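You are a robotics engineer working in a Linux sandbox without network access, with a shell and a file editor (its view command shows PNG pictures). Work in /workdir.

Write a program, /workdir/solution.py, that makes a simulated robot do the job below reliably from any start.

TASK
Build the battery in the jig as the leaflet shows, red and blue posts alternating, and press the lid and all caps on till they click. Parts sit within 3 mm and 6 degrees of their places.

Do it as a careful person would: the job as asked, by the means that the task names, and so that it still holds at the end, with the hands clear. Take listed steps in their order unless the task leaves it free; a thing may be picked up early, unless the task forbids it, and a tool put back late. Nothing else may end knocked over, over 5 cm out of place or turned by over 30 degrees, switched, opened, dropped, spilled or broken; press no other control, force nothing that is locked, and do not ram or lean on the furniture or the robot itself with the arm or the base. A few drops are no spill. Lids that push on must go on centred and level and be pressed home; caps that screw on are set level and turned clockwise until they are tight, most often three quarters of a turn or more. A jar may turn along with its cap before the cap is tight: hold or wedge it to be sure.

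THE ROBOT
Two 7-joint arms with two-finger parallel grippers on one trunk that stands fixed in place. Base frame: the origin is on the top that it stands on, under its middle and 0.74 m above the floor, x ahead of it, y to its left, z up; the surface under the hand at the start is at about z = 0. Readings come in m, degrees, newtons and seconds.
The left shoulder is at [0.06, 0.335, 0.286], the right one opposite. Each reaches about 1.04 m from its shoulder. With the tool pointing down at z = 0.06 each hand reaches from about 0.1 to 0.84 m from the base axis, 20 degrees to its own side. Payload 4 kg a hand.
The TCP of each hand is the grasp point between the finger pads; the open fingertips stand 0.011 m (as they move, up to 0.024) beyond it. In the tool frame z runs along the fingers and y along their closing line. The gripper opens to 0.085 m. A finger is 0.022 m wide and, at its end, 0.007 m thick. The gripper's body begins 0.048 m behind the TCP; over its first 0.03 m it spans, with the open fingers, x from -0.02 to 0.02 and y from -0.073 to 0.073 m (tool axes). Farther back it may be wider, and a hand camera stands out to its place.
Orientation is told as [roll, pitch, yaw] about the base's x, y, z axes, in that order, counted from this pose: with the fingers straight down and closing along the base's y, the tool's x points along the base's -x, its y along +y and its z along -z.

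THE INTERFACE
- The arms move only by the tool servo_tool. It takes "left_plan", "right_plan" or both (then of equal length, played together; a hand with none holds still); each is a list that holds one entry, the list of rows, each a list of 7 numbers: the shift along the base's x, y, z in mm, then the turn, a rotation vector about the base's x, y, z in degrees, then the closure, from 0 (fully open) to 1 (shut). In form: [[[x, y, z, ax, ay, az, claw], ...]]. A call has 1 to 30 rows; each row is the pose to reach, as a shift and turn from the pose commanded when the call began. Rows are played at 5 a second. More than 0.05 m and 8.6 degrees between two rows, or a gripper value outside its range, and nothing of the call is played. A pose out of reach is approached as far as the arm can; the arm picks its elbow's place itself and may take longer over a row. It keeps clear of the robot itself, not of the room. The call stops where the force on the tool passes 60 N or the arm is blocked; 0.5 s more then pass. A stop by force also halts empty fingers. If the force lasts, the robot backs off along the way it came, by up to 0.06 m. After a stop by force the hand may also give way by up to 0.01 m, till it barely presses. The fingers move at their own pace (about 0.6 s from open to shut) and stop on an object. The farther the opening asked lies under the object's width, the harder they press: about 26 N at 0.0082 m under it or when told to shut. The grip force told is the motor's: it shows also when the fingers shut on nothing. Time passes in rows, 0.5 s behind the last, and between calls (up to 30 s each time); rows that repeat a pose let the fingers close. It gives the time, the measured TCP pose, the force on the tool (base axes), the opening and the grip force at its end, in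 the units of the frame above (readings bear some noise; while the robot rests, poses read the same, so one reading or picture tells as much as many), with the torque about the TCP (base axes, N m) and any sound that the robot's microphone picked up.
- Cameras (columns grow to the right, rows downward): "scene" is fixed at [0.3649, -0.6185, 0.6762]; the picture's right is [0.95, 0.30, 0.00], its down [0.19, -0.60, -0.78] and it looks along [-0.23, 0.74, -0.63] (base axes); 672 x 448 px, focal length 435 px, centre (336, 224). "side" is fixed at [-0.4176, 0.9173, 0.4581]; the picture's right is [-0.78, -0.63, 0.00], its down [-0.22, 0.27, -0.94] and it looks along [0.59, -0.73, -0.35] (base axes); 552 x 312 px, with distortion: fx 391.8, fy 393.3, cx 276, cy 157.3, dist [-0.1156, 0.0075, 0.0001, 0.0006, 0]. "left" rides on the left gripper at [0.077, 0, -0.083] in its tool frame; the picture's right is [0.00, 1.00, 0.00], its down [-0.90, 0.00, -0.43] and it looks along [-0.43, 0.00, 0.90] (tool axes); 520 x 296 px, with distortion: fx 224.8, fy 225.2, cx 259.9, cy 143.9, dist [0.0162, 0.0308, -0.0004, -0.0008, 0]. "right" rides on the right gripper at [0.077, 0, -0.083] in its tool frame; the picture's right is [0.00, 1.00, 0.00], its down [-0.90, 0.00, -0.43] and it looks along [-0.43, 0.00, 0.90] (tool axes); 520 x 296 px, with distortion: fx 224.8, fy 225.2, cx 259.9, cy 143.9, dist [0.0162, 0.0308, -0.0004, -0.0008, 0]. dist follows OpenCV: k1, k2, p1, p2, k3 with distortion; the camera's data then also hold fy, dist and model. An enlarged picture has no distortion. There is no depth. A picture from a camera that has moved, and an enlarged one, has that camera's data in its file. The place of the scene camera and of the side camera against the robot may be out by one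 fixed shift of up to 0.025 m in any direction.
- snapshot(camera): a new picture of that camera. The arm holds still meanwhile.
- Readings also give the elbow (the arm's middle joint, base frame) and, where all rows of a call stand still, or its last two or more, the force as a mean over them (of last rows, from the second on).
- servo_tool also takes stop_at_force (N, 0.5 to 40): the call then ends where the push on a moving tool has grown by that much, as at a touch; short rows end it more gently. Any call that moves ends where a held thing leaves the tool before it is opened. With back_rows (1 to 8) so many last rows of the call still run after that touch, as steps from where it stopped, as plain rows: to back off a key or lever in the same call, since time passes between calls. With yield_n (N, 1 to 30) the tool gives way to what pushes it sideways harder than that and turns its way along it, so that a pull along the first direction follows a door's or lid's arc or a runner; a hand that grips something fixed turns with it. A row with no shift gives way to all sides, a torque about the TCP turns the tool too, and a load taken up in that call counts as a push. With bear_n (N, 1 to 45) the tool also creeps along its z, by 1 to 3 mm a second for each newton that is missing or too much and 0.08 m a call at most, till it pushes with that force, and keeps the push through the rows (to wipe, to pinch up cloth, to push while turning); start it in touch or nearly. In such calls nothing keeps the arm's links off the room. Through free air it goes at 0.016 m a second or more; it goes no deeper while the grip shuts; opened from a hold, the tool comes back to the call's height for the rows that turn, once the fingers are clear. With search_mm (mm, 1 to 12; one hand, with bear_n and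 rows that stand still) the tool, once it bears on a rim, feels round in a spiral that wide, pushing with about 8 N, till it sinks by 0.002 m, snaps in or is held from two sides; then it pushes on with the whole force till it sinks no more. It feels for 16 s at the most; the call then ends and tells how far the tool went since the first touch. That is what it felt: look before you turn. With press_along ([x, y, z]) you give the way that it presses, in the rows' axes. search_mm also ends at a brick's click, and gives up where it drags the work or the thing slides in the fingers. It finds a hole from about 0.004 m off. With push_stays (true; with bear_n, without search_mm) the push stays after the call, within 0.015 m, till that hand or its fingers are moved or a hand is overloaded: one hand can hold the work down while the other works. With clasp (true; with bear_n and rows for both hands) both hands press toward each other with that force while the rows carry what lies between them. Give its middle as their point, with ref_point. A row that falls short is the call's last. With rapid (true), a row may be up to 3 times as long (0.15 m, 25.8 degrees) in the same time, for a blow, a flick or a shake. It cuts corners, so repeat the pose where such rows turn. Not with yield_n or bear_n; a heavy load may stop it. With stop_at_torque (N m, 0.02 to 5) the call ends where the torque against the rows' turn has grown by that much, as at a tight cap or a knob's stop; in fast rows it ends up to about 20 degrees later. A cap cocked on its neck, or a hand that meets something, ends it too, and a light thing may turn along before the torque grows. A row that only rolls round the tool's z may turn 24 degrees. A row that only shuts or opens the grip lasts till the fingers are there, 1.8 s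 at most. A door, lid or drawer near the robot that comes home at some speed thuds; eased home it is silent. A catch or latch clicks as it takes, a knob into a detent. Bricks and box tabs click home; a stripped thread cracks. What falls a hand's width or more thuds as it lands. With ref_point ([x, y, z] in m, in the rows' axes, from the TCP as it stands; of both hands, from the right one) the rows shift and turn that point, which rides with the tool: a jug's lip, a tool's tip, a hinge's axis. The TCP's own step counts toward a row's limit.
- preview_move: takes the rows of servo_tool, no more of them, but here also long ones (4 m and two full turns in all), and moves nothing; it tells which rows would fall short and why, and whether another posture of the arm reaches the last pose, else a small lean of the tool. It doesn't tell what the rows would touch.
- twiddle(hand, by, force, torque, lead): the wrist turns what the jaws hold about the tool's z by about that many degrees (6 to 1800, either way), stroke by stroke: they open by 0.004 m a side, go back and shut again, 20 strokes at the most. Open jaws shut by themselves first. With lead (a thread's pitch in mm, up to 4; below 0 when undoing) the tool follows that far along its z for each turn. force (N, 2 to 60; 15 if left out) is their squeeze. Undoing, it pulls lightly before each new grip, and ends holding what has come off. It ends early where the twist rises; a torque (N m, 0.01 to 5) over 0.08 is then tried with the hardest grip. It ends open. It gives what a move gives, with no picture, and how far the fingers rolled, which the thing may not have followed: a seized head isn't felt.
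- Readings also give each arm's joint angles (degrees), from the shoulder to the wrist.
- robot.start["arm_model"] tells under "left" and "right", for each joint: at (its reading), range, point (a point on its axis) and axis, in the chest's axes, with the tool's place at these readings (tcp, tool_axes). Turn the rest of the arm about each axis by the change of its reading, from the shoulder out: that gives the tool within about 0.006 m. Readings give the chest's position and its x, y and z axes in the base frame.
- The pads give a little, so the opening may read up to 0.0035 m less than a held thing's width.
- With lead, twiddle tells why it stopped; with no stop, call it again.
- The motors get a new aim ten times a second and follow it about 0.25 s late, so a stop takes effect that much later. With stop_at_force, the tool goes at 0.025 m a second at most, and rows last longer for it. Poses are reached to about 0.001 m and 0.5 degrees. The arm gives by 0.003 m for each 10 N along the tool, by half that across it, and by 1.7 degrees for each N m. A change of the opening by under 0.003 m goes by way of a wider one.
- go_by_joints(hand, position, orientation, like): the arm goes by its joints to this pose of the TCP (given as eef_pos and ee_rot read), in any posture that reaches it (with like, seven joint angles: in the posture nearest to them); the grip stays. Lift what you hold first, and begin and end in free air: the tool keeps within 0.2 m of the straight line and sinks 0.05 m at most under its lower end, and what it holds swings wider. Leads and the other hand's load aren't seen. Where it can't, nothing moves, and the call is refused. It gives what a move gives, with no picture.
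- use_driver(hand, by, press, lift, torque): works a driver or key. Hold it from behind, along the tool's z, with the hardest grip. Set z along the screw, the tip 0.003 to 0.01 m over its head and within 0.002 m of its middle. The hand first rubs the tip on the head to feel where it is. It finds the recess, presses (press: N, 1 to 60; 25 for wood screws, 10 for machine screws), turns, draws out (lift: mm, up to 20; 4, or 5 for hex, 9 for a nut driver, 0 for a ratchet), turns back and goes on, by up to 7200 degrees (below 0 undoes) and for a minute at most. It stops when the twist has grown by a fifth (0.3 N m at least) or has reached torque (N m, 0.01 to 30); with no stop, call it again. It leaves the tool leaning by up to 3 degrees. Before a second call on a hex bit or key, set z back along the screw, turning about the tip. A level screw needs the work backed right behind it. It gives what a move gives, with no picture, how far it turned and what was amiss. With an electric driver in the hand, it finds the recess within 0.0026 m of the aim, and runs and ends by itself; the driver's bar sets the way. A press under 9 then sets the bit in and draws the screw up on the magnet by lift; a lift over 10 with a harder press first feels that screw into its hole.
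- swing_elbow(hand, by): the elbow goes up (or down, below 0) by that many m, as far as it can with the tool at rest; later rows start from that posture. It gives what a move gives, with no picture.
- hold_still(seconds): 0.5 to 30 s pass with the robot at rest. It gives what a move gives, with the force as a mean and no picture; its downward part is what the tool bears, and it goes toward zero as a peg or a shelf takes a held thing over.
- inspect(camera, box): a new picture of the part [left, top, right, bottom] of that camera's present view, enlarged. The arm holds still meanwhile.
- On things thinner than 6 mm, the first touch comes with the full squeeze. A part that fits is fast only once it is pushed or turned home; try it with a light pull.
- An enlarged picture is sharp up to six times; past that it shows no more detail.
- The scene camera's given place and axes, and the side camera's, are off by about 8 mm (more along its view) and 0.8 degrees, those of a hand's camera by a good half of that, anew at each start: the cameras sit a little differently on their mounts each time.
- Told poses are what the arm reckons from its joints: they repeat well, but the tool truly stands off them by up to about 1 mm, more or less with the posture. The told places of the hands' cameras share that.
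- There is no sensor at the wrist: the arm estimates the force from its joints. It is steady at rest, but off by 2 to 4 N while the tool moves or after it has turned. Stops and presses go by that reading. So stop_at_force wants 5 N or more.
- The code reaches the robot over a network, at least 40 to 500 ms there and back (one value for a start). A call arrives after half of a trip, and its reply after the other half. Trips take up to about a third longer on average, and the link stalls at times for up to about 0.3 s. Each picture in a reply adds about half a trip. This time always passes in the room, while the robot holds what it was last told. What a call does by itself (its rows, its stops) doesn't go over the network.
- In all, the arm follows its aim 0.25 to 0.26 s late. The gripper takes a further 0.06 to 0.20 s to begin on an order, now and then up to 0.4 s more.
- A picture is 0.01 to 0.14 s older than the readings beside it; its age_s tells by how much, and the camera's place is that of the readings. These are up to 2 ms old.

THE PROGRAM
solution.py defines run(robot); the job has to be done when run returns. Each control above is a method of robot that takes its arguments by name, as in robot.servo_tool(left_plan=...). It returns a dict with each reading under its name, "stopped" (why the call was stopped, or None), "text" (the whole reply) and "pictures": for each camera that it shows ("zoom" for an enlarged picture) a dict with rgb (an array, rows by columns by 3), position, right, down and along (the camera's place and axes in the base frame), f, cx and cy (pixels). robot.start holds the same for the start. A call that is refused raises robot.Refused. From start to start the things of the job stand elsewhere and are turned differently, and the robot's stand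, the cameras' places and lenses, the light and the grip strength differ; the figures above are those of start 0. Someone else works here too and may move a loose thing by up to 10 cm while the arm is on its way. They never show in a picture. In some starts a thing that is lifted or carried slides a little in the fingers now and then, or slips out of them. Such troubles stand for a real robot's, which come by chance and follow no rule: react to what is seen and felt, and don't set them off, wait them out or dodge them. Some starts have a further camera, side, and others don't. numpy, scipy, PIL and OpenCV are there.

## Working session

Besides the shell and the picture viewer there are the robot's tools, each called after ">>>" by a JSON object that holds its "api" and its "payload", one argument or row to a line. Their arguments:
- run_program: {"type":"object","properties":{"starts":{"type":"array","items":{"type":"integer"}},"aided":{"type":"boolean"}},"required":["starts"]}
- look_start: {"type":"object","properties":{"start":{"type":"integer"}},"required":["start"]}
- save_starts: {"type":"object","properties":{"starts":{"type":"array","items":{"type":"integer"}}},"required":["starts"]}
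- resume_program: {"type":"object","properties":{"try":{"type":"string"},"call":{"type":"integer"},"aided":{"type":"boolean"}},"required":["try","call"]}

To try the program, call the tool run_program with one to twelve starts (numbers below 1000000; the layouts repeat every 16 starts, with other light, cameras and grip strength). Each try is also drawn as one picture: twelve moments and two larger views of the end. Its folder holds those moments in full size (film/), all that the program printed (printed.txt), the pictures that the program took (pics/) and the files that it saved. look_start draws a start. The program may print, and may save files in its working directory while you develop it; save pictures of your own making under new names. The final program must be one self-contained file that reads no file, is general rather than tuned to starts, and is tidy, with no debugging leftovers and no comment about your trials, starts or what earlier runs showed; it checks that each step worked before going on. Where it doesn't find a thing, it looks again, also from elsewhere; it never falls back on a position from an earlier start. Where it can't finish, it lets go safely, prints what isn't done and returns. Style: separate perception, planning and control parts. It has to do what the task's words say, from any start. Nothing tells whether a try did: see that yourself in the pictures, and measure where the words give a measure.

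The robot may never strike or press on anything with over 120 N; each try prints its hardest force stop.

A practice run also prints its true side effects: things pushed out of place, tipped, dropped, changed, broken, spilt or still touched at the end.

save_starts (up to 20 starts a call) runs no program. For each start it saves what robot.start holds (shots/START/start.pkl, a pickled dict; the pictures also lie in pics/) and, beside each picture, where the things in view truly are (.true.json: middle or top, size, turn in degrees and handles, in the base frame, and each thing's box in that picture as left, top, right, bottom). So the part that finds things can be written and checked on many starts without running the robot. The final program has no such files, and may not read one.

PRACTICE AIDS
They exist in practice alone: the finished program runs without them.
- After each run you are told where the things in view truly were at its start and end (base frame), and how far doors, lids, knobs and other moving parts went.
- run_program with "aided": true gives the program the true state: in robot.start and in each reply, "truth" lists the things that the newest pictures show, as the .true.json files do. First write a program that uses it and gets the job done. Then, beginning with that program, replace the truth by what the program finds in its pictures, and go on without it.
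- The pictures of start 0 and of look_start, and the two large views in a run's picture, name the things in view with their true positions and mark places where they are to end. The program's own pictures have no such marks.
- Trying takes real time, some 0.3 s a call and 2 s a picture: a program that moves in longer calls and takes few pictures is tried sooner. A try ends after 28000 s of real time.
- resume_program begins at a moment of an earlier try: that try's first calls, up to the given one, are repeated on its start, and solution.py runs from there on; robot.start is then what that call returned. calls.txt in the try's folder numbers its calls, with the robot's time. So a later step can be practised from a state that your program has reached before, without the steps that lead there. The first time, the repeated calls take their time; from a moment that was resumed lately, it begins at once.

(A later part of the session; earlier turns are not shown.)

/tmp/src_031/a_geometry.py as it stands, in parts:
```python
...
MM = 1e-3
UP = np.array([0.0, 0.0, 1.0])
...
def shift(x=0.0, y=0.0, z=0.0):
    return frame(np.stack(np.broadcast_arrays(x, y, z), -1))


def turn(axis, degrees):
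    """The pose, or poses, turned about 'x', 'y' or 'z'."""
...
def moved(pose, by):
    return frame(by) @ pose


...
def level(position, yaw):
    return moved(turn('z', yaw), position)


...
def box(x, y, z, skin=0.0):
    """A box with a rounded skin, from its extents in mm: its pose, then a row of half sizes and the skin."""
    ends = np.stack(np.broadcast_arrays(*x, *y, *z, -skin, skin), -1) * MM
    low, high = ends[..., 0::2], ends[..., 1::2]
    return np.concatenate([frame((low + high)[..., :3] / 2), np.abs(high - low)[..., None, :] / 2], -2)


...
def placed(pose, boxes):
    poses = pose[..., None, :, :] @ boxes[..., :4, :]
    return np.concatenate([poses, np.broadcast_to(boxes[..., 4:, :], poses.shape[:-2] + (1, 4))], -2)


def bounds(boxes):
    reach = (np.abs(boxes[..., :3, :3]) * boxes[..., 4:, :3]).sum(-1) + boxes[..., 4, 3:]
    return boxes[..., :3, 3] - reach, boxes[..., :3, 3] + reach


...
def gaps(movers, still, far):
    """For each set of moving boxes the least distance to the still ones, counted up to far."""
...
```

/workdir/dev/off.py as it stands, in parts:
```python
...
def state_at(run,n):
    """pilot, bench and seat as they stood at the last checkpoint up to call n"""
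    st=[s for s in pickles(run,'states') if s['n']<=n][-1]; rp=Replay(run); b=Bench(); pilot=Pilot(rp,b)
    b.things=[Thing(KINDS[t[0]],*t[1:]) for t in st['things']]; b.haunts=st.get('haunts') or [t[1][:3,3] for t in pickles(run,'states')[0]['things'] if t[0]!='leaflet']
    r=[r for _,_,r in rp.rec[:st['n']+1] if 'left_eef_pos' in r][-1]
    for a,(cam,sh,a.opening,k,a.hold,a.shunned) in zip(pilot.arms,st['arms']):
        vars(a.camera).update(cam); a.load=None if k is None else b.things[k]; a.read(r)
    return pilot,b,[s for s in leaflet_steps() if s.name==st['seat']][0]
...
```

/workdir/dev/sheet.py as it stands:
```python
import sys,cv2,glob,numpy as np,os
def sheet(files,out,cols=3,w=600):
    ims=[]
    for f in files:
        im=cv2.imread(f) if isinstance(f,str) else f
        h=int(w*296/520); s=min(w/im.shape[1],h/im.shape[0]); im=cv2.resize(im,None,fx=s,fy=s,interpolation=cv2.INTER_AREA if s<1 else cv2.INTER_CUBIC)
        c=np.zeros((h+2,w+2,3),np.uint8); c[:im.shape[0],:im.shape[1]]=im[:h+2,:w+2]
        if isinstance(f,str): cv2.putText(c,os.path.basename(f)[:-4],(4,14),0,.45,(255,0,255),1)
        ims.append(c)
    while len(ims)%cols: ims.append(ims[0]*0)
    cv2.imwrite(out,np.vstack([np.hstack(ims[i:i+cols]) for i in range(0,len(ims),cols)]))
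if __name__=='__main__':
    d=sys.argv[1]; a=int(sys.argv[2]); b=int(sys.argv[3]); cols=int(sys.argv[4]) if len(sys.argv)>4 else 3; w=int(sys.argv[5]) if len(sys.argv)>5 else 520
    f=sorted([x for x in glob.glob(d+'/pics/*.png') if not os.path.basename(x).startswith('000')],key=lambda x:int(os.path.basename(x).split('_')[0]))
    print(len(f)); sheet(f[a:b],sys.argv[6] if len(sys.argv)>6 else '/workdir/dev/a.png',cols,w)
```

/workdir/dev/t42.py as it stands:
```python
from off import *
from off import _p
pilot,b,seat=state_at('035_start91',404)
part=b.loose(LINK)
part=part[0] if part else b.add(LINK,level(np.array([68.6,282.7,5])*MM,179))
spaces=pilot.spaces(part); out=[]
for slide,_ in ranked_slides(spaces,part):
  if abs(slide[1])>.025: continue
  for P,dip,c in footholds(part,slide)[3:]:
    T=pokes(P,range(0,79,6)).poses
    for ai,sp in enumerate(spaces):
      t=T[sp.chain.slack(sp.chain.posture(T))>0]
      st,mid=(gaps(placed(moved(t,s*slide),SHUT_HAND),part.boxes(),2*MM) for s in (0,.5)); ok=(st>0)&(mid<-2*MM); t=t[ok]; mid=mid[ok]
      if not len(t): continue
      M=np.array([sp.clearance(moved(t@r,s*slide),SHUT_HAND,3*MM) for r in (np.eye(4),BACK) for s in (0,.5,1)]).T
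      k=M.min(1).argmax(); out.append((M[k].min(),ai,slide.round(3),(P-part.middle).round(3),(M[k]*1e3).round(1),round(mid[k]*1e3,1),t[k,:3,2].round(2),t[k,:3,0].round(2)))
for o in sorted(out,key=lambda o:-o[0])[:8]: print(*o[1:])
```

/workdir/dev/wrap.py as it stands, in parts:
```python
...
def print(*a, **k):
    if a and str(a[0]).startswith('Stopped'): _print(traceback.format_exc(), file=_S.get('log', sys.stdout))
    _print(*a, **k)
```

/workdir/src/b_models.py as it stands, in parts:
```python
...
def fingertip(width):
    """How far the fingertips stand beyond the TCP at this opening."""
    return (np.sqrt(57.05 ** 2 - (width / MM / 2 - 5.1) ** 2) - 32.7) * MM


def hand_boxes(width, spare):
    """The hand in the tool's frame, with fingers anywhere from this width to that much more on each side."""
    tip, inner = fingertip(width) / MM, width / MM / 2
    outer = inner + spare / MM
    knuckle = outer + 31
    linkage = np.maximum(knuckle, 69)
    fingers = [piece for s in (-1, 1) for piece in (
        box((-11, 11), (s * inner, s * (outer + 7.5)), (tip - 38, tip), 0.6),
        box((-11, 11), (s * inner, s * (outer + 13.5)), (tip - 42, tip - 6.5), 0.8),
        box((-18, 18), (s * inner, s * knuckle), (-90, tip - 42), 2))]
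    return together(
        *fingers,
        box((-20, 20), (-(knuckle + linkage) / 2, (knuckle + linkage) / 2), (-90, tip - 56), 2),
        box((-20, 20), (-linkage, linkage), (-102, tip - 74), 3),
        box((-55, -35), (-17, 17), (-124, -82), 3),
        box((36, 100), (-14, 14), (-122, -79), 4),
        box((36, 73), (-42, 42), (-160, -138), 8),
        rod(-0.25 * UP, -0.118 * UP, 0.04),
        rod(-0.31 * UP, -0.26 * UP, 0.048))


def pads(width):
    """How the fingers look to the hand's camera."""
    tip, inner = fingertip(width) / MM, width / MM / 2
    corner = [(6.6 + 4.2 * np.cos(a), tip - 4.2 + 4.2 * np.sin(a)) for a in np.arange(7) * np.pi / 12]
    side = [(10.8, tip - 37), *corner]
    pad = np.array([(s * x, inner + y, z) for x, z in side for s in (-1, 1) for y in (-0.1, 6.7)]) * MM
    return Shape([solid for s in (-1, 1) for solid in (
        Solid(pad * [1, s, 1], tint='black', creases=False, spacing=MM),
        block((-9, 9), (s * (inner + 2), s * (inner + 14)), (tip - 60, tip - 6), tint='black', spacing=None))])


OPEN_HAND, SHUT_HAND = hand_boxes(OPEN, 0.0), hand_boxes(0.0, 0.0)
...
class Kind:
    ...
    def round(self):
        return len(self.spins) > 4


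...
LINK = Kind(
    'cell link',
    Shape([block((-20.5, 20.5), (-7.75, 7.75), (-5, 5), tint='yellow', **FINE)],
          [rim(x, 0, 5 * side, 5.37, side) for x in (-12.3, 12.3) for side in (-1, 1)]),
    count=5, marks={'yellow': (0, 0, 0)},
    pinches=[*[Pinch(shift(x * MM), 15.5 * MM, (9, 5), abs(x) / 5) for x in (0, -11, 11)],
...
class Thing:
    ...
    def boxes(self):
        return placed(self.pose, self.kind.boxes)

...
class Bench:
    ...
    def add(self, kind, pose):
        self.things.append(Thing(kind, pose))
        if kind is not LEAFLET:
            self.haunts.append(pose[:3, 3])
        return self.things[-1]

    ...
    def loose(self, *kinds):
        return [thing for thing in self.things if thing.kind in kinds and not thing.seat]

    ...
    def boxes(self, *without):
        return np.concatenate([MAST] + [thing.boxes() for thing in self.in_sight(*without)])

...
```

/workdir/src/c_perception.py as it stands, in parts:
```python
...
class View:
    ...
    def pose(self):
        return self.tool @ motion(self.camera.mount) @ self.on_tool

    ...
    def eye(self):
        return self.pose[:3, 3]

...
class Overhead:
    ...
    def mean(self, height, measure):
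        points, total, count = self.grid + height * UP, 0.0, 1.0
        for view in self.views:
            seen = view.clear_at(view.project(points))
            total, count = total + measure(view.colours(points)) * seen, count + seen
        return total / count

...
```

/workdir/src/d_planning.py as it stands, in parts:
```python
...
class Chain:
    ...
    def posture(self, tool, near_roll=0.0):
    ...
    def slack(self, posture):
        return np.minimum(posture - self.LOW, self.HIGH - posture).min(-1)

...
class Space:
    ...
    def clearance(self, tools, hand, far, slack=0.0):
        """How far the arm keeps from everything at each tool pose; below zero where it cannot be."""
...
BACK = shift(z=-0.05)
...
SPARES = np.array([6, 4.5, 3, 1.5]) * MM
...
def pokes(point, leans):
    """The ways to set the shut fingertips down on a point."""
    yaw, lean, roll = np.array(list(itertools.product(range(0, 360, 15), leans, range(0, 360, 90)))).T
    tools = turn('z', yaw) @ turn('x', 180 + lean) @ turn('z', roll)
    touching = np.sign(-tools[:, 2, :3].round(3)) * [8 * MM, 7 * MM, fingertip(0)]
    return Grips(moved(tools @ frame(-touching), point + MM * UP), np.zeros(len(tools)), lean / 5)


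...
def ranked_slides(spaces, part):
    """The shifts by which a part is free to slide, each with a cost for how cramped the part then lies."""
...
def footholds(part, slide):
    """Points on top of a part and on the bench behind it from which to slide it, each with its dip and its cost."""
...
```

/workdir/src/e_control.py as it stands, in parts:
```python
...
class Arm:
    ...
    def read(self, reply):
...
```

```bash
cd /workdir && cat src/c_perception.py
```

```text
# ======================================================================================================
# Perception
# ======================================================================================================

HUES = {'yellow': (48, 21), 'red': (2, 16), 'blue': (220, 24), 'green': (122, 32)}
SHADES = {'black': 100, 'dark': 54}
CONTRASTS = {'yellow': (3, 1, -4), 'red': (2, -1, -1), 'blue': (-3, -1, 4), 'green': (-1, 2, -1), 'black': (-1, -1, -1)}
TINTED = 0.35


def tint_of(rgb, tint):
    """How strongly pixels show a colour."""
    hue, saturation, value = np.moveaxis(cv2.cvtColor(rgb, cv2.COLOR_RGB2HSV), -1, 0)
    if tint in SHADES:
        return SHADES[tint] / (value + 70)
    middle, width = HUES[tint]
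    glare = np.maximum(value / 180, 1) ** 2
    return saturation * glare * value / (value + 10) * np.clip((width + 5 - np.abs(wrap(hue - middle))) / 5, 0, 1)


def told_pose(picture):
    u, _, vt = np.linalg.svd(np.c_[picture['right'], picture['down'], picture['along']])
    return frame(picture['position'], u @ vt)


class Camera:
    """A hand's camera. Its mount is the shift and turn, about the TCP, by which it sits off its told place."""

    def __init__(self, picture, tool):
        self.on_tool = inverse(tool) @ told_pose(picture)
        self.focal, self.centre = picture['f'], np.array([picture['cx'], picture['cy']])
        self.size = np.array(picture['rgb'].shape[1::-1])
        self.mount, self.gain = np.zeros(6), np.ones(3)

    def lens(self, tools):
        return tools @ motion(self.mount) @ self.on_tool

    def pixels(self, tools, points):
        """Where the points show from each tool pose, and how far ahead of the lens they are."""
        poses = self.lens(tools)
        local = (points - poses[..., None, :3, 3]) @ poses[..., :3, :3]
        depth = np.maximum(local[..., 2:], MM)
        return local[..., :2] / depth * self.focal + self.centre, depth[..., 0]


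class View:
    """One picture without distortion, with the boxes of the robot as it stood."""

    def __init__(self, picture, camera, tool, robot):
        self.rgb, self.camera, self.tool, self.robot = picture['rgb'], camera, tool, robot
        self.on_tool = inverse(tool) @ told_pose(picture)
        self.focal, self.centre = picture['f'], np.array([picture['cx'], picture['cy']]) - 0.5
        self.size = np.array(self.rgb.shape[1::-1])

    @property
    def pose(self):
        return self.tool @ motion(self.camera.mount) @ self.on_tool

    @property
    def eye(self):
        return self.pose[:3, 3]

    def smooth(self):
        return cv2.GaussianBlur((self.rgb * self.camera.gain).astype(np.float32), (0, 0), 0.8)

    def clear(self):
        """A coarse mask of where the robot does not stand before the bench."""
        columns, rows = np.meshgrid(*[np.arange(2, size + 4, 4.0) for size in self.size])
        rays = self.rays(np.c_[columns.ravel(), rows.ravel()])
        ends = self.eye + rays / np.maximum(-rays[:, 2:] / max(self.eye[2] - 0.015, 0.12), 1)
        return ~blocked(ends, self.eye, self.robot, 3 * MM).any(0).reshape(rows.shape)

    def clear_at(self, pixels):
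        inside = np.clip(pixels, 2, self.size - 3)
        cells = (inside // 4).astype(int)
        return (inside == pixels).all(-1) & self.clear[cells[..., 1], cells[..., 0]]

    def mask(self, tint):
        """Where a colour shows; for a shade, only in broad patches beside the robot."""
        mask = (tint_of(self.smooth(), tint) > TINTED).astype(np.uint8)
        if tint in SHADES:
            brush = np.ones((int(0.04 * self.focal),) * 2, np.uint8)
            return cv2.morphologyEx(mask * self.clear_at(np.indices(self.size).T), cv2.MORPH_OPEN, brush)
        return mask

    def project(self, points):
        local = apply(inverse(self.pose), points)
        return local[..., :2] / np.maximum(local[..., 2:], 1e-6) * self.focal + self.centre

    def rays(self, pixels):
        return unit(np.c_[(pixels - self.centre) / self.focal, np.ones(len(pixels))] @ self.pose[:3, :3].T)

    def colours(self, points):
        return cv2.remap(self.smooth(), self.project(points).astype(np.float32), None, cv2.INTER_LINEAR)

    def pixel_size(self, point):
        return norm(point - self.eye) / self.focal

    def shows(self, points, boxes, margin=2):
        """Which points lie in the picture with neither the robot nor one of the boxes before them."""
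        pixels = self.project(points)
        shown = ((pixels > margin) & (pixels < self.size - 1 - margin)).all(-1)
        if shown.any():
            boxes, points = np.concatenate([boxes, self.robot]), points[shown]
            middle = points.mean(0)
            boxes = boxes[blocked(middle, self.eye, boxes, norm(points - middle).max() + 2 * MM)[:, 0]]
            shown[shown] = ~blocked(points, self.eye, boxes).any(0)
        return shown


# ---- Fitting a shape to the edges in pictures ---------------------------------------------------------

def match_edges(shape, pose, view, boxes, reach, backdrop=NOTHING):
    """The shape's visible edge points, their outward directions, and how far out the picture has each edge.

    That offset is nan where no edge is within reach. Coloured edges do not show before the backdrop's boxes.
    """
    points, outward, tints = shape.edges(apply(inverse(pose), view.eye))
    points, outward = apply(pose, points), outward @ pose[:3, :3].T
    pixel = view.pixel_size(apply(pose, shape.middle))
    reach = max(reach, 2 * pixel)
    step = max(pixel / 2, reach / 24)
    shown = view.shows(points, boxes, reach / pixel + 4)
    beside = points + 0.5 * MM * outward + 4 * MM * unit(view.eye - points)
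    shown &= (tints == '') | ~blocked(beside, 3 * points - 2 * view.eye, backdrop).any(0)
    points, outward, tints = points[shown], outward[shown], tints[shown]
    if not len(points):
        return points, outward, np.zeros(0)
    offsets = np.arange(-round(reach / step) - 5, round(reach / step) + 6) * step
    line = points[:, None] + offsets[:, None] * outward[:, None]
    along = np.cross(outward, unit(view.eye - points))[:, None] * 3 * step
    profile = (view.colours(line - along) + view.colours(line) + view.colours(line + along)) / 3
    offsets, fall = offsets[5:-5], profile[:, 4:-6] - profile[:, 6:-4]
    slope, score = norm(fall), np.ones(fall.shape[:2])
    for tint in set(tints) - {''}:
        strength = tint_of(profile[tints == tint], tint)
        slope[tints == tint] = np.maximum(fall[tints == tint] @ unit(CONTRASTS[tint]), 0)
        score[tints == tint] = 1.5 * np.clip((strength[:, :-10] - strength[:, 10:]) / 0.3, 0, 1)
    score *= slope / (slope + 6 + 0.06 * profile[:, 5:-5].mean(-1))
    score[:, 1:-1] *= (slope[:, 1:-1] >= slope[:, 2:]) & (slope[:, 1:-1] > slope[:, :-2])
    score[:, [0, -1]] = 0
    rows, best = np.arange(len(points)), (score * np.exp(-(offsets / reach) ** 2))[:, 1:-1].argmax(1) + 1
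    before, peak, after = slope[rows, best - 1], slope[rows, best], slope[rows, best + 1]
    found = offsets[best] + step / 2 * (before - after) / np.minimum(before + after - 2 * peak, -1e-6)
    return points, outward, np.where(score[rows, best] > 0.25, found, np.nan)


def spread(*values):
    """How far a fit may move: along x, y and z in mm, then about them in degrees."""
    return np.r_[np.multiply(values[:3], MM), np.radians(values[3:])]


ANY_WAY = spread(10, 10, 10, 20, 20, 20)
ON_BENCH = spread(30, 30, 0.5, 0.05, 0.05, 20)


@dataclass
class Fit:
    pose: np.ndarray
    support: float


def fit(shape, pose, views, boxes, reach, freedom=ANY_WAY, about=None, cameras=(), backdrop=NOTHING):
    """Moves a pose till the shape's edges lie on those in the views; support is the share that then do.

    The freedom is told in the frame `about`. Each view may shift a little, as the arm's readings do, and the
    cameras named may turn on their mounts.
    """
    if not views:
        return Fit(pose, 0.0)
    about = frame(apply(pose, shape.middle)) if about is None else about
    pixels = [view.pixel_size(about[:3, 3]) for view in views]
    play = [np.full(3, 0.2 * MM + 2e-3 * norm(view.eye - about[:3, 3])) for view in views]
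    if len(views) == 1:
        play[0][:] = 1e-6
    prior = np.concatenate([freedom, *play, np.full(3 * len(cameras), np.radians(0.6))]) ** -2.0
    state = np.concatenate([np.zeros(6 + 3 * len(views))] + [camera.mount[3:] for camera in cameras])
    mounts = {camera: slice(len(state) - 3 * k - 3, len(state) - 3 * k) for k, camera in enumerate(cameras[::-1])}
    start, support = pose, 0.0
    for reach in np.geomspace(reach, 0.6 * MM, 2 + int(1.7 * np.log2(reach / MM + 1))):
        slopes, misses, scales, weights, looked = [], [], [], [], 0
        for k, view in enumerate(views):
            own = slice(6 + 3 * k, 9 + 3 * k)
            points, outward, miss = match_edges(shape, moved(pose, state[own]), view, boxes, reach, backdrop)
            looked += len(miss)
            found = np.isfinite(miss)
            points, outward = points[found], outward[found]
            slope = np.zeros((len(points), len(state)))
            slope[:, :6], slope[:, own] = edge_slopes(points, outward, about), outward
            if view.camera in mounts:
                slope[:, mounts[view.camera]] = -edge_slopes(points, outward, view.tool)[:, 3:]
            slopes.append(slope)
            misses.append(miss[found])
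            scales.append(np.full(len(points), max(reach / 3, 0.8 * pixels[k])))
            weights.append(np.full(len(points), 100 / max(len(miss), 100)))
        slope, miss, scale, weight = map(np.concatenate, (slopes, misses, scales, weights))
        change = np.zeros(len(state))
        for slackness in (3, 2, 1.5, 1, 1):
            weighted = slope.T * weight / scale ** 2 / (1 + ((miss - slope @ change) / scale / slackness) ** 2) ** 2
            change = np.linalg.solve(weighted @ slope + np.diag(prior), weighted @ miss - prior * state)
        state += change
        pose = about @ motion(state) @ inverse(about) @ start
        for camera, own in mounts.items():
            camera.mount[3:] = state[own]
        met = np.abs(miss - slope @ change) < np.maximum(1.5 * scale, 0.55 * MM / len(views))
        support = met.sum() / max(looked, min(12 * len(views), 30))
    return Fit(pose, support)


def edge_slopes(points, outward, about):
    """How fast edge points move outward for shifts and turns in the given frame."""
    return np.c_[outward @ about[:3, :3], np.cross(points - about[:3, 3], outward) @ about[:3, :3]]


def best_fit(shape, poses, views, boxes, reach, keep=3, backdrop=NOTHING, **options):
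    """The best of the fits that begin at the most promising of the poses."""
    def promise(pose):
        misses = np.concatenate([match_edges(shape, pose, view, boxes, reach, backdrop)[2] for view in views])
        return np.nansum(np.exp(-(2 * misses / reach) ** 2)) / max(len(misses), 30)

    poses = sorted(poses, key=promise)[-keep:] if views and len(poses) > keep else poses
    return max((fit(shape, pose, views, boxes, reach, backdrop=backdrop, **options) for pose in poses),
               key=lambda found: found.support)


def balance_colours(views):
    """Sets a camera's gains so that the bench and the floor, which fill most of its wide views, are grey."""
    pixels = np.concatenate([view.rgb[::4, ::4].reshape(-1, 3) for view in views]).astype(float)
    views[0].camera.gain = 175 / np.median(pixels[pixels.sum(1) >= np.median(pixels.sum(1))], axis=0)


def mount_by_fingers(views, width):
    """Shifts a camera on its mount till the open fingers, the same in all its wide views, are where they show."""
    view = copy.copy(views[0])
    view.camera.mount = np.zeros(6)
    view.rgb, view.robot = np.percentile([other.rgb for other in views], 70, axis=0), NOTHING
    tried = np.array(list(itertools.product(range(-20, 21, 5), range(-20, 21, 5), (-12, 0, 12)))) * MM
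    found = best_fit(pads(width), moved(view.tool, tried @ view.pose[:3, :3].T), [view], NOTHING, 5 * MM,
                     freedom=spread(20, 20, 20, 0.01, 0.01, 0.01), about=view.tool)
    view.camera.mount[:3] = -(inverse(view.tool) @ found.pose)[:3, 3]
    return found.support


def set_up_camera(views, width):
    """Sets a camera's colours and place from its wide views. Tells whether that worked."""
    if len(views) < 3:
        return False
    balance_colours(views)
    return mount_by_fingers(views, width) > 0.6


# ---- Finding the fixtures in wide views ---------------------------------------------------------------

class Overhead:
    """The bench as if seen from straight above, put together from wide views."""

    CELL = 3 * MM

    def __init__(self, views):
        self.views = views
        self.grid = np.stack(np.meshgrid(np.arange(-32, 224), np.arange(-320, 320), 0, indexing='ij'),
                             -1)[:, :, 0] * self.CELL

    def mean(self, height, measure):
        points, total, count = self.grid + height * UP, 0.0, 1.0
        for view in self.views:
            seen = view.clear_at(view.project(points))
            total, count = total + measure(view.colours(points)) * seen, count + seen
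        return total / count

    def patch(self, tint, height, size):
        """The middle of the largest patch of a colour."""
        strength = cv2.GaussianBlur(self.mean(height, lambda rgb: tint_of(rgb, tint) > TINTED) ** 3,
                                    (0, 0), size / self.CELL)
        return self.grid.reshape(-1, 3)[strength.argmax()]

    def edges(self, height):
        """Edges at that height, as complex numbers whose angle is twice the edge's direction."""
        def measure(rgb):
            light = np.log(rgb + 20)
            square = ((cv2.Sobel(light, -1, 0, 1) * 1j - cv2.Sobel(light, -1, 1, 0)) ** 2).sum(-1)
            return square / (np.abs(square) + 0.08)
        return self.mean(height, measure)

    def places(self, shape, jig, boxes):
        """The poses near the jig and square to it at which a shape's top edges best meet those beside the boxes."""
        s = shape.samples
        s = s[(np.abs(s[:, 5]) < 0.01) & (np.maximum(s[:, 8], s[:, 11]) > 0.3)]
        heights = s[:, 2].round(3)
        points = self.grid.reshape(-1, 3)
        free = ~np.any([blocked(points, points + UP, piece[None]) for piece in boxes], 0).reshape(self.grid.shape[:2])
        spectra = {height: fft2((self.edges(height) * free).astype(np.complex64)) for height in set(heights)}
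        found = []
        for yaw in heading(jig) + np.arange(0, 360, 90):
            cells = np.rint(apply(turn('z', yaw), s[:, :3]) / self.CELL).astype(int)
            directions = ((s[:, 3] + 1j * s[:, 4]) * np.exp(1j * np.radians(yaw))) ** 2
            product = 0
            for height, spectrum in spectra.items():
                template = np.zeros_like(spectrum)
                np.add.at(template, tuple(cells[heights == height, :2].T), directions[heights == height])
                product = product + spectrum * fft2(template).conj()
            scores = ifft2(product).real.ravel() / len(s) * (norm(points - jig[:3, 3]) < 0.45)
            found += [Fit(level(points[k], yaw), scores[k]) for k in np.argsort(scores)[-40:]]
        return distinct(sorted(found, key=lambda place: -place.support), 6,
                        lambda a, b: distance(a.pose, b.pose) < 0.02 and turn_between(a.pose, b.pose) < 8)


def distinct(items, count, alike):
    """The first so many items of which no two are alike."""
    kept = []
    for item in items:
        if len(kept) < count and not any(alike(item, other) for other in kept):
            kept.append(item)
    return kept


def find_case(views):
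    """The green case, to a few mm."""
    middle = Overhead(views).patch('green', 0.07, 0.03)
    poses = [level(middle, yaw) for yaw in range(-90, 90, 10)]
    return best_fit(CASE.shape, poses, views, MAST, 0.02, freedom=spread(30, 30, 5, 0.05, 0.05, 20))


def find_tray(kind, views, jig, boxes):
    """The fit of a tray. Its support is a blend of those in the overhead picture and in the views."""
    fits = [(place, fit(kind.shape, place.pose, views, boxes, 6 * MM, ON_BENCH))
            for place in Overhead(views).places(kind.shape, jig, boxes)]
    return max((Fit(found.pose, (3 * place.support + found.support) / 4) for place, found in fits),
               key=lambda found: found.support)


def label_to_front(pose, views, boxes):
    """The case's pose, turned so that the wall with the red and the blue mark is its front."""
    def evidence(case):
        votes = [0.0]
        for view, tint in itertools.product(views, CASE.marks):
            point = case.mark(tint)[None]
            if angle_between(view.eye - point[0], -case.pose[:3, 0]) < 82 and view.shows(point, boxes)[0]:
                colour = view.colours(point[None])
                votes.append((tint_of(colour, tint) - tint_of(colour, 'green')).item())
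        return np.mean(votes)
    return max((Thing(CASE, pose @ turn('z', yaw)) for yaw in (0, 180)), key=evidence).pose


# ---- Finding the parts by their colours ---------------------------------------------------------------

@dataclass(eq=False)
class Spot:
    """A place where the rays to patches of one colour meet."""

    tint: str
    point: np.ndarray
    votes: float


def patches(view, tint, known):
    """The pixels of each patch of a colour that none of the known things accounts for."""
    mask = view.mask(tint)
    for thing in known:
        if angle_between(thing.middle - view.eye, view.pose[:3, 2]) < 60:
            rim_width = 1 + round(1.5 * MM / view.pixel_size(thing.middle))
            for solid in thing.kind.shape.solids:
                if solid.tint == tint:
                    hull = cv2.convexHull(np.rint(view.project(apply(thing.pose, solid.vertices))).astype(np.int32))
                    cv2.polylines(cv2.fillConvexPoly(mask, hull, 0), [hull], True, 0, 2 * rim_width)
    count, labels, stats, _ = cv2.connectedComponentsWithStats(mask)
    return [np.argwhere(labels == k)[:, ::-1] for k in range(1, count) if stats[k, cv2.CC_STAT_AREA] > 7]


def meeting(eyes_a, rays_a, eyes_b, rays_b):
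    """Where pairs of rays come closest, and by how much they miss each other."""
    cosine = (rays_a * rays_b).sum(1)
    on_a, on_b = ((rays * (eyes_b - eyes_a)).sum(1) for rays in (rays_a, rays_b))
    sine2 = np.maximum(1 - cosine ** 2, 1e-9)
    a = eyes_a + ((on_a - cosine * on_b) / sine2)[:, None] * rays_a
    b = eyes_b + ((cosine * on_a - on_b) / sine2)[:, None] * rays_b
    return (a + b) / 2, np.where(sine2 > 0.02, norm(a - b), np.inf)


def find_spots(views, tint, known, least=1.55):
    """Spots of a colour, as large as a cap or, if dark, a lid; those on which most views agree come first."""
    scale, (smallest, largest) = (3, (5000, 30000)) if tint in SHADES else (1, (50, 2500))
    screens = np.concatenate([MAST[2:]] + [thing.boxes() for thing in known if thing.kind is LEAFLET])
    sightings = np.array([np.r_[view.eye, view.rays(pixels.mean(0)[None])[0], len(pixels) / view.focal ** 2]
                          for view in views for pixels in patches(view, tint, known)
                          if view.clear_at(pixels).mean() > 0.6]).reshape(-1, 7)
    sightings = sightings[sightings[:, 5] < -0.3]
    floor = sightings[:, :3] - sightings[:, 3:6] * (sightings[:, 2:3] - 0.012) / sightings[:, 5:6]
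    free = ~blocked(floor, sightings[:, :3], screens).any(0)
    eyes, rays, sizes = np.split(sightings[free], [3, 6], axis=1)
    first, second = np.triu_indices(len(rays), 1)
    points, miss = meeting(eyes[first], rays[first], eyes[second], rays[second])
    points = np.r_[points[(miss < 7 * MM * scale) & (points[:, 2] > -0.008) & (points[:, 2] < 0.15)], floor[free]]
    ways = points[:, None] - eyes
    areas = sizes[:, 0] * (norm(ways) / MM) ** 2
    votes = np.maximum(1 - (norm(np.cross(ways, rays)) / (8 * MM * scale)) ** 2, 0)
    votes *= (areas > smallest) & (areas < largest)
    spots = []
    while votes.size and votes.sum(1).max() > least:
        k = votes.sum(1).argmax()
        across = (np.eye(3) - rays[:, :, None] * rays[:, None]) * votes[k, :, None, None]
        pull = np.linalg.solve(across.sum(0) + 0.01 * np.eye(3), np.einsum('nij,nj->i', across, ways[k]))
        spots.append(Spot(tint, points[k] - pull, votes[k].sum()))
        votes[:, votes[k] > 0] = 0
    return spots


def marked_poses(kind, red, blue):
    """The poses that put a kind's red and blue marks on two points, the upright one first."""
    def axes(a, b):
        return frame((a + b) / 2, pointing(b - a, UP))

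    marks = [np.multiply(kind.marks[tint], MM) for tint in ('red', 'blue')]
    if abs(norm(blue - red) - norm(marks[1] - marks[0])) > 7 * MM:
        return []
    poses = axes(red, blue) @ turn('z', sorted(range(-180, 180, 15), key=abs)) @ inverse(axes(*marks))
    return [pose for pose in poses if kind.lowest(pose) > -0.2 * kind.shape.radius]


def find_marked(kind, views, known, boxes):
    """The fits of the things of a kind that have a red and a blue mark, the best first."""
    fits = []
    for red, blue in itertools.product(*[find_spots(views, tint, known) for tint in ('red', 'blue')]):
        if poses := marked_poses(kind, red.point, blue.point):
            near = [view for view in views if view.clear_at(view.project((red.point + blue.point) / 2))]
            if kind is not LEAFLET:
                fits.append(best_fit(kind.shape, poses, near or views, boxes, 6 * MM))
            elif abs(red.point[2] + blue.point[2] - 2 * kind.marks['red'][2] * MM) < 0.025:
                pose = level(poses[0][:3, 3] * [1, 1, 0], heading(poses[0]))
                fits.append(fit(kind.shape, pose, views, boxes, 8 * MM, ON_BENCH))
    fits = sorted((found for found in fits if found.support > 0.66), key=lambda found: -found.support)
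    return distinct(fits, kind.count, lambda a, b: distance(a.pose, b.pose) < 0.015)


def lying_poses(kind, spot):
    """The poses at rest that put one of a kind's marks under a spot."""
    turns = (turn('z', np.arange(0, 360, 10))[:, None] @ kind.rests).reshape(-1, 4, 4)[:, :3, :3]
    poses = frame(spot.point - 2 * MM * UP - turns @ kind.marks[spot.tint] * MM, turns)
    return [pose for pose in poses if kind.lowest(pose) > -0.01]


def overturned_poses(spot, views, boxes):
    """The pose, if there is one, in which the lid's inside makes a dark spot."""
    yaw, tilt, about = np.mgrid[0:180:10, -60:61:20, 0:91:90].reshape(3, -1)
    turns = turn('z', yaw) @ turn('x', 180 + tilt) @ turn('z', about)
    poses = frame(spot.point) @ turns @ frame(np.multiply(LID.marks['dark'], -MM))
    poses = [moved(pose, max(-LID.lowest(pose), 0) * UP) for pose in poses if LID.lowest(pose) > -0.04]
    pose = best_fit(LID.shape, poses, views, boxes, 0.02, 8).pose
    inside = apply(pose, np.mgrid[-40:41:10, -70:71:10, 0:1].T[0] * MM)
    return [pose] if np.mean([tint_of(view.colours(inside), 'dark') > TINTED for view in views]) > 0.7 else []


def find_large(kinds, spot, views, bench):
    """The kind of large part that fits the close views of a spot best, however it lies, and its fit."""
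    reds, blues, darks = ([other for other in find_spots(views, tint, bench.in_sight())
                           if norm(other.point - spot.point) < 0.15] for tint in ('red', 'blue', 'dark'))
    choices = [(kind, marked_poses(kind, red.point, blue.point)) for kind in kinds for red in reds for blue in blues]
    choices += [(kind, lying_poses(kind, other)) for kind in kinds for other in reds + blues]
    choices += [(LID, overturned_poses(other, views, bench.boxes())) for other in darks if spot.tint == 'dark']
    return max(((kind, best_fit(kind.shape, poses, views, bench.boxes(), 6 * MM)) for kind, poses in choices if poses),
               key=lambda found: found[1].support, default=(None, Fit(None, 0.0)))


def outline(view, spot, known, boxes):
    """Rows of a direction across the line of sight and how far the patch at the spot reaches that way."""
    sight, pixel = spot.point - view.eye, view.pixel_size(spot.point)
    found = patches(view, spot.tint, known)
    near = [(norm(pixels - view.project(spot.point)) * pixel < 14 * MM).sum() for pixels in found]
    if max(near, default=0) * (pixel / MM) ** 2 < 40:
        return np.zeros((0, 4))
    rays = view.rays(found[np.argmax(near)])
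    points = rays * (sight @ sight / (rays @ sight))[:, None] - sight
    directions = ALL_ROUND[:, :3, 0] @ pointing(sight, view.pose[:3, 0]).T
    farthest = points[(points @ directions.T).argmax(0)]
    free = view.shows(spot.point + farthest + 3 * MM * directions - 0.02 * unit(sight), boxes)
    return np.c_[directions, (farthest * directions).sum(1)][free]


def outlined_poses(kind, point, outlines):
    """The poses of a small part that explain its outlines best; each of them may be shifted a little."""
    directions, extents = np.split(np.concatenate(outlines), [3], axis=1)
    slopes = np.c_[directions, block_diag(*[rows[:, :3] for rows in outlines])]
    solver = np.linalg.solve(slopes.T @ slopes + np.diag([0.01] * 3 + [1.0] * 3 * len(outlines)), slopes.T)
    yaw, pitch, roll = np.mgrid[0:360:15, 0:181:15, 0:1 if kind.round else 180:15].reshape(3, -1)
    turns = (turn('z', yaw) @ turn('y', pitch) @ turn('x', roll))[:, :3, :3]
    vertices = turns @ kind.shape.vertices.T
    misses = extents.T - (directions @ vertices).max(2)
    shifts = misses @ solver.T
    sunk = np.maximum(-(point[2] + shifts[:, 2] + vertices[:, 2].min(1)) - 3 * MM, 0)
    order = np.argsort(np.abs(misses - shifts @ slopes.T).mean(1) + 0.2 * sunk)
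    best = distinct(order[:300], 4, lambda a, b: np.abs(misses[a] - misses[b]).mean() < 0.3 * MM)
    return list(frame(point + shifts[best, :3], turns[best]))


def find_small(kinds, spot, views, bench):
    """The kind of small part that fits the close views of a spot best, and its fit."""
    known, boxes = bench.in_sight(), bench.boxes()
    nearby = [other for other in find_spots(views, spot.tint, known) if norm(other.point - spot.point) < 0.02]
    spot = max(nearby + [spot], key=lambda other: other.votes)
    outlines = [rows for view in views if len(rows := outline(view, spot, known, boxes)) > 8]
    choices = list(itertools.combinations(outlines, 2)) + [outlines] * (len(outlines) > 2)
    return max(((kind, fit(kind.shape, pose, views, boxes, 3 * MM, backdrop=bench.backdrop(kind)))
                for kind in kinds for choice in choices for pose in outlined_poses(kind, spot.point, choice)),
               key=lambda found: found[1].support, default=(None, Fit(None, 0.0)))


def settled(kind, pose):
    """The pose made truly level, and set on the bench, where it is nearly so."""
    if kind.round and abs(pose[2, 2]) < 0.99:
        pose = pose @ turn('z', np.degrees(np.arctan2(-pose[2, 1], -pose[2, 0])))
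    ups = np.concatenate([(pose @ kind.spins)[:, :3, :3] @ rest[2, :3] for rest in kind.rests])
    up = ups[ups[:, 2].argmax()]
    if angle_between(up, UP) < np.degrees(1.8 * MM / min(kind.shape.radius, 0.06)):
        middle = frame(apply(pose, kind.shape.middle))
        pose = middle @ motion(np.r_[0, 0, 0, np.cross(up, UP)]) @ inverse(middle) @ pose
    lowest = kind.lowest(pose)
    return moved(pose, -lowest * UP) if lowest < 2.5 * MM else pose
```

```bash
cd /workdir; grep -n "behind = " src/d_planning.py; python3 dev/t42.py
```

```text
392:    behind = part.middle + (corners[:, 2].min() + 1.5 * MM) * UP + ((corners @ ahead).min() - 0.014) * ahead
0 [0.04 0.   0.  ] [-0.035 -0.012 -0.004] [-0.1 -0.1 -0.1  3.   3.   3. ] -3.2 [ 0.    0.67 -0.74] [ 0.   -0.74 -0.67]
0 [ 0.035 -0.02   0.   ] [-0.04   0.002 -0.004] [-0.1 -0.1 -0.1  3.   3.   3. ] -6.0 [ 0.    0.67 -0.74] [ 0.   -0.74 -0.67]
0 [ 0.035 -0.02   0.   ] [-0.037  0.007 -0.004] [-0.1 -0.1 -0.1  3.   3.   3. ] -9.1 [ 0.    0.67 -0.74] [ 0.   -0.74 -0.67]
0 [ 0.039 -0.01   0.   ] [-0.039 -0.008 -0.004] [-0.1 -0.1 -0.1  3.   3.   3. ] -2.3 [ 0.    0.67 -0.74] [ 0.   -0.74 -0.67]
0 [ 0.039 -0.01   0.   ] [-0.038 -0.002 -0.004] [-0.1 -0.1 -0.1  3.   3.   3. ] -6.2 [ 0.    0.67 -0.74] [ 0.   -0.74 -0.67]
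0 [ 0.039 -0.01   0.   ] [-0.036  0.003 -0.004] [-0.1 -0.1 -0.1  3.   3.   3. ] -10.1 [ 0.    0.67 -0.74] [ 0.   -0.74 -0.67]
0 [0.04 0.   0.  ] [-0.035 -0.006 -0.004] [-0.3 -0.3 -0.3  3.   3.   3. ] -9.5 [ 0.53  0.53 -0.67] [0.47 0.47 0.74]
0 [0.04 0.   0.  ] [-0.035  0.    -0.004] [-0.3 -0.3 -0.3  3.   3.   0.5] -10.3 [ 0.53  0.53 -0.67] [0.47 0.47 0.74]
```

```bash
cd /workdir && cat > dev/t42.py <<'E'
from off import *
from off import _p
pilot,b,seat=state_at('035_start91',404)
part=b.loose(LINK)
part=part[0] if part else b.add(LINK,level(np.array([68.6,282.7,5])*MM,179))
spaces=pilot.spaces(part); out=[]
for slide,_ in ranked_slides(spaces,part):
  if abs(slide[1])>.03: continue
  for P,dip,c in footholds(part,slide)[3:]:
    T=pokes(P,range(0,79,6)).poses
    for ai,sp in enumerate(spaces):
      t=T[(sp.chain.slack(sp.chain.posture(T))>0)&(bounds(placed(T,SHUT_HAND))[0][...,2].min(1)>0)]
      st,mid=(gaps(placed(moved(t,s*slide),SHUT_HAND),part.boxes(),2*MM) for s in (0,.5)); ok=(st>0)&(mid<-3*MM); t=t[ok]; mid=mid[ok]
      if not len(t): continue
      M=np.array([sp.clearance(moved(t@r,s*slide),SHUT_HAND,3*MM) for r in (np.eye(4),BACK) for s in (0,.5,1)]).T
      k=M.min(1).argmax(); j=M[k].argmin(); w=moved(t[k]@(np.eye(4),BACK)[j//3],j%3/2*slide); H=placed(w,SHUT_HAND); ob=np.concatenate([sp.obstacles,sp.chain.guard])
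      g=np.array([[gaps(h[None,None],o[None],3*MM)[0] for o in ob] for h in H]) if M[k].min()>-.012 else np.zeros((1,1)); hi,oi=np.unravel_index(g.argmin(),g.shape)
      out.append((M[k].min(),ai,slide.round(3),(P-part.middle).round(3),(M[k]*1e3).round(1),round(mid[k]*1e3,1),t[k,:3,2].round(2),t[k,:3,0].round(2),hi,ob[oi][:3,3].round(2),ob[oi][4].round(3)))
for ai in (0,1):
  for o in sorted([o for o in out if o[1]==ai],key=lambda o:-o[0])[:5]: print(*o[1:])
E
python3 dev/t42.py
```

```text
0 [0.04 0.   0.  ] [-0.035 -0.012 -0.004] [-3.6 -2.1 -0.7  3.   3.   3. ] -3.6 [-0.19  0.72 -0.67] [-0.97 -0.26 -0.  ] 7 [0.06 0.33 0.17] [0.    0.    0.118 0.059]
0 [0.04 0.   0.  ] [-0.035 -0.006 -0.004] [-4.3 -4.6 -4.6  3.   3.   3. ] -6.9 [ 0.    0.74 -0.67] [-1. -0. -0.] 7 [0.06 0.33 0.17] [0.    0.    0.118 0.059]
0 [-0.04  0.    0.  ] [ 0.035 -0.006 -0.004] [-5.  -4.5 -4.6  3.   3.   3. ] -7.2 [ 0.    0.74 -0.67] [-1. -0. -0.] 8 [0.16 0.2  0.04] [0.001 0.075 0.037 0.   ]
0 [ 0.039 -0.01   0.   ] [-0.038 -0.002 -0.004] [-7.5 -3.3  1.   3.   3.   3. ] -5.4 [ 0.    0.74 -0.67] [-1. -0. -0.] 7 [0.06 0.33 0.17] [0.    0.    0.118 0.059]
0 [-0.039 -0.01   0.   ] [ 0.038 -0.002 -0.004] [-8.1 -2.7  1.   3.   3.   3. ] -5.9 [ 0.    0.74 -0.67] [-1. -0. -0.] 8 [0.16 0.2  0.04] [0.001 0.075 0.037 0.   ]
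1 [0.04 0.   0.  ] [-0.035 -0.018 -0.004] [ 2.5  1.4 -2.   1.3  3.   3. ] -3.1 [ 0.25  0.43 -0.87] [-0.43 -0.75 -0.5 ] 5 [0.06 0.33 0.14] [0.    0.    0.085 0.05 ]
1 [ 0.039 -0.01   0.   ] [-0.039 -0.008 -0.004] [-7.3 -2.1  0.2  2.7  3.   3. ] -4.7 [ 0.25  0.43 -0.87] [-0.43 -0.75 -0.5 ] 6 [0.02 0.33 0.04] [0.04  0.035 0.038 0.004]
1 [0.04 0.   0.  ] [-0.035 -0.012 -0.004] [-3.5 -3.5 -7.8  3.   3.   3. ] -6.4 [ 0.25  0.43 -0.87] [-0.43 -0.75 -0.5 ] 5 [0.06 0.33 0.14] [0.    0.    0.085 0.05 ]
1 [-0.04  0.    0.  ] [ 0.035 -0.018 -0.004] [-8.4 -3.4  1.4  3.   3.   3. ] -3.4 [ 0.25  0.43 -0.87] [-0.43 -0.75 -0.5 ] 6 [0.06 0.33 0.14] [0.    0.    0.085 0.05 ]
1 [-0.04  0.    0.  ] [ 0.035 -0.012 -0.004] [-8.5 -4.7 -2.2  3.   3.  -5.5] -6.1 [ 0.29  0.51 -0.81] [-0.4  -0.7  -0.59] 6 [0.06 0.33 0.14] [0.    0.    0.085 0.05 ]
```

```bash
cd /workdir && sed -n 108,173p src/a_geometry.py
```

```text
def pointing(z, towards_x):
    """Rotations whose z is given and whose x is nearest to the other vector."""
    z = unit(z)
    y = unit(np.cross(z, towards_x))
    return np.stack(np.broadcast_arrays(np.cross(y, z), y, z), -1)


def without_spin(pose, other):
    """The pose turned about its z to be nearest to the other one."""
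    return frame(pose[:3, 3], pointing(pose[:3, 2], other[:3, 0]))


def between(a, b, shares):
    """Poses on the straight way from a to b."""
    shares = np.asarray(shares, float)[:, None]
    whole = Rotation.from_matrix(b[:3, :3] @ a[:3, :3].T).as_rotvec()
    return frame(a[:3, 3] + shares * (b[:3, 3] - a[:3, 3]),
                 Rotation.from_rotvec(shares * whole).as_matrix() @ a[:3, :3])


def box(x, y, z, skin=0.0):
    """A box with a rounded skin, from its extents in mm: its pose, then a row of half sizes and the skin."""
    ends = np.stack(np.broadcast_arrays(*x, *y, *z, -skin, skin), -1) * MM
    low, high = ends[..., 0::2], ends[..., 1::2]
    return np.concatenate([frame((low + high)[..., :3] / 2), np.abs(high - low)[..., None, :] / 2], -2)


def rod(a, b, radius):
    """The box that is a round rod from a to b."""
    way = np.asarray(b, float) - a
    sizes = np.stack(np.broadcast_arrays(0.0, 0.0, norm(way) / 2, radius), -1)
    pose = frame(a + way / 2, pointing(way, np.eye(3)[np.abs(way).argmin(-1)]))
    return np.concatenate([pose, sizes[..., None, :]], -2)


def together(*boxes):
    return np.stack(np.broadcast_arrays(*boxes), -3)


def placed(pose, boxes):
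    poses = pose[..., None, :, :] @ boxes[..., :4, :]
    return np.concatenate([poses, np.broadcast_to(boxes[..., 4:, :], poses.shape[:-2] + (1, 4))], -2)


def bounds(boxes):
    reach = (np.abs(boxes[..., :3, :3]) * boxes[..., 4:, :3]).sum(-1) + boxes[..., 4, 3:]
    return boxes[..., :3, 3] - reach, boxes[..., :3, 3] + reach


def box_gaps(a, b):
    """The distances between pairs of boxes, by separating axes; below zero they overlap."""
    relative = inverse(b[:, :4]) @ a[:, :4]
    axes, middle = relative[:, :3, :3], relative[:, None, :3, 3]
    rows, half_a, half_b = np.swapaxes(axes, 1, 2), a[:, 4:, :3], b[:, 4:, :3]
    on_a = middle
    for _ in range(4):
        on_b = np.clip(on_a, -half_b, half_b)
        on_a = middle + np.clip((on_b - middle) @ axes, -half_a, half_a) @ rows
    crossed = [rows @ np.cross(np.eye(3), axis) for axis in np.eye(3)]
    tried = np.concatenate([np.broadcast_to(np.eye(3), rows.shape), rows, *crossed, on_a - on_b], 1) + 1e-9
    apart = np.abs(np.einsum('pkj,pj->pk', tried, middle[:, 0]))
    apart -= np.einsum('pkj,pj->pk', np.abs(tried), half_b[:, 0])
    apart -= np.einsum('pkj,pj->pk', np.abs(tried @ axes), half_a[:, 0])
    return (apart / np.sqrt(np.einsum('pkj,pkj->pk', tried, tried))).max(1) - a[:, 4, 3] - b[:, 4, 3]
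```

```bash
cd /workdir && cat > dev/t44.py <<'E'
from off import *
import off
from off import _p
pilot,b,seat=state_at('035_start91',404)
part=b.loose(LINK)
part=part[0] if part else b.add(LINK,level(np.array([68.6,282.7,5])*MM,179))
spaces=pilot.spaces(part)
src=open('/workdir/src/b_models.py').read(); src=src[src.index('def hand_boxes'):src.index('def pads')]
for rounded in (0,1):
  if rounded: exec(src.replace("box((-11, 11), (s * inner, s * (outer + 7.5)), (tip - 38, tip), 0.6)","box((-8, 8), (s * (inner + 3), s * (outer + 4.5)), (tip - 38, tip - 3), 3.6)"))
  for pinch in LINK.pinches[3:]:
    lean,side,depth=np.array(list(itertools.product(range(-180,180,5),range(-12,13,2),np.arange(-6,9,1.)))).T
    tip=fingertip(pinch.width); tools=turn('y',180+lean)@shift(side*MM,0,depth*MM-tip)
    patch=np.mgrid[-1:1:9j,0:1,-1:1:15j].reshape(3,-1).T*[pinch.patch[0],0,pinch.patch[1]]*MM
    x,_,z=((patch-tools[:,None,:3,3])@tools[:,:3,:3]).T; cov=((np.abs(x)<10*MM)&(z<tip-.5*MM)).mean(0)
    for ai,sp in enumerate(spaces):
      for S in LINK.spins:
        T=part.pose@S@pinch.pose@tools; ok=(cov>.05)&(T[:,2,2]<-.2)
        for r,l in ((np.eye(4),0),(BACK,0),(np.eye(4),.006)): ok[ok]=sp.clearance(moved(T[ok]@r,l*UP),hand_boxes(pinch.width,SPARES[-1]),MM)>0
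        if ok.any(): k=np.where(ok,cov,0).argmax(); print(rounded,pinch.width,ai,ok.sum(),'cov',cov[k].round(2),lean[k],side[k],depth[k])
E
python3 dev/t44.py
```

```text
(no output)
```

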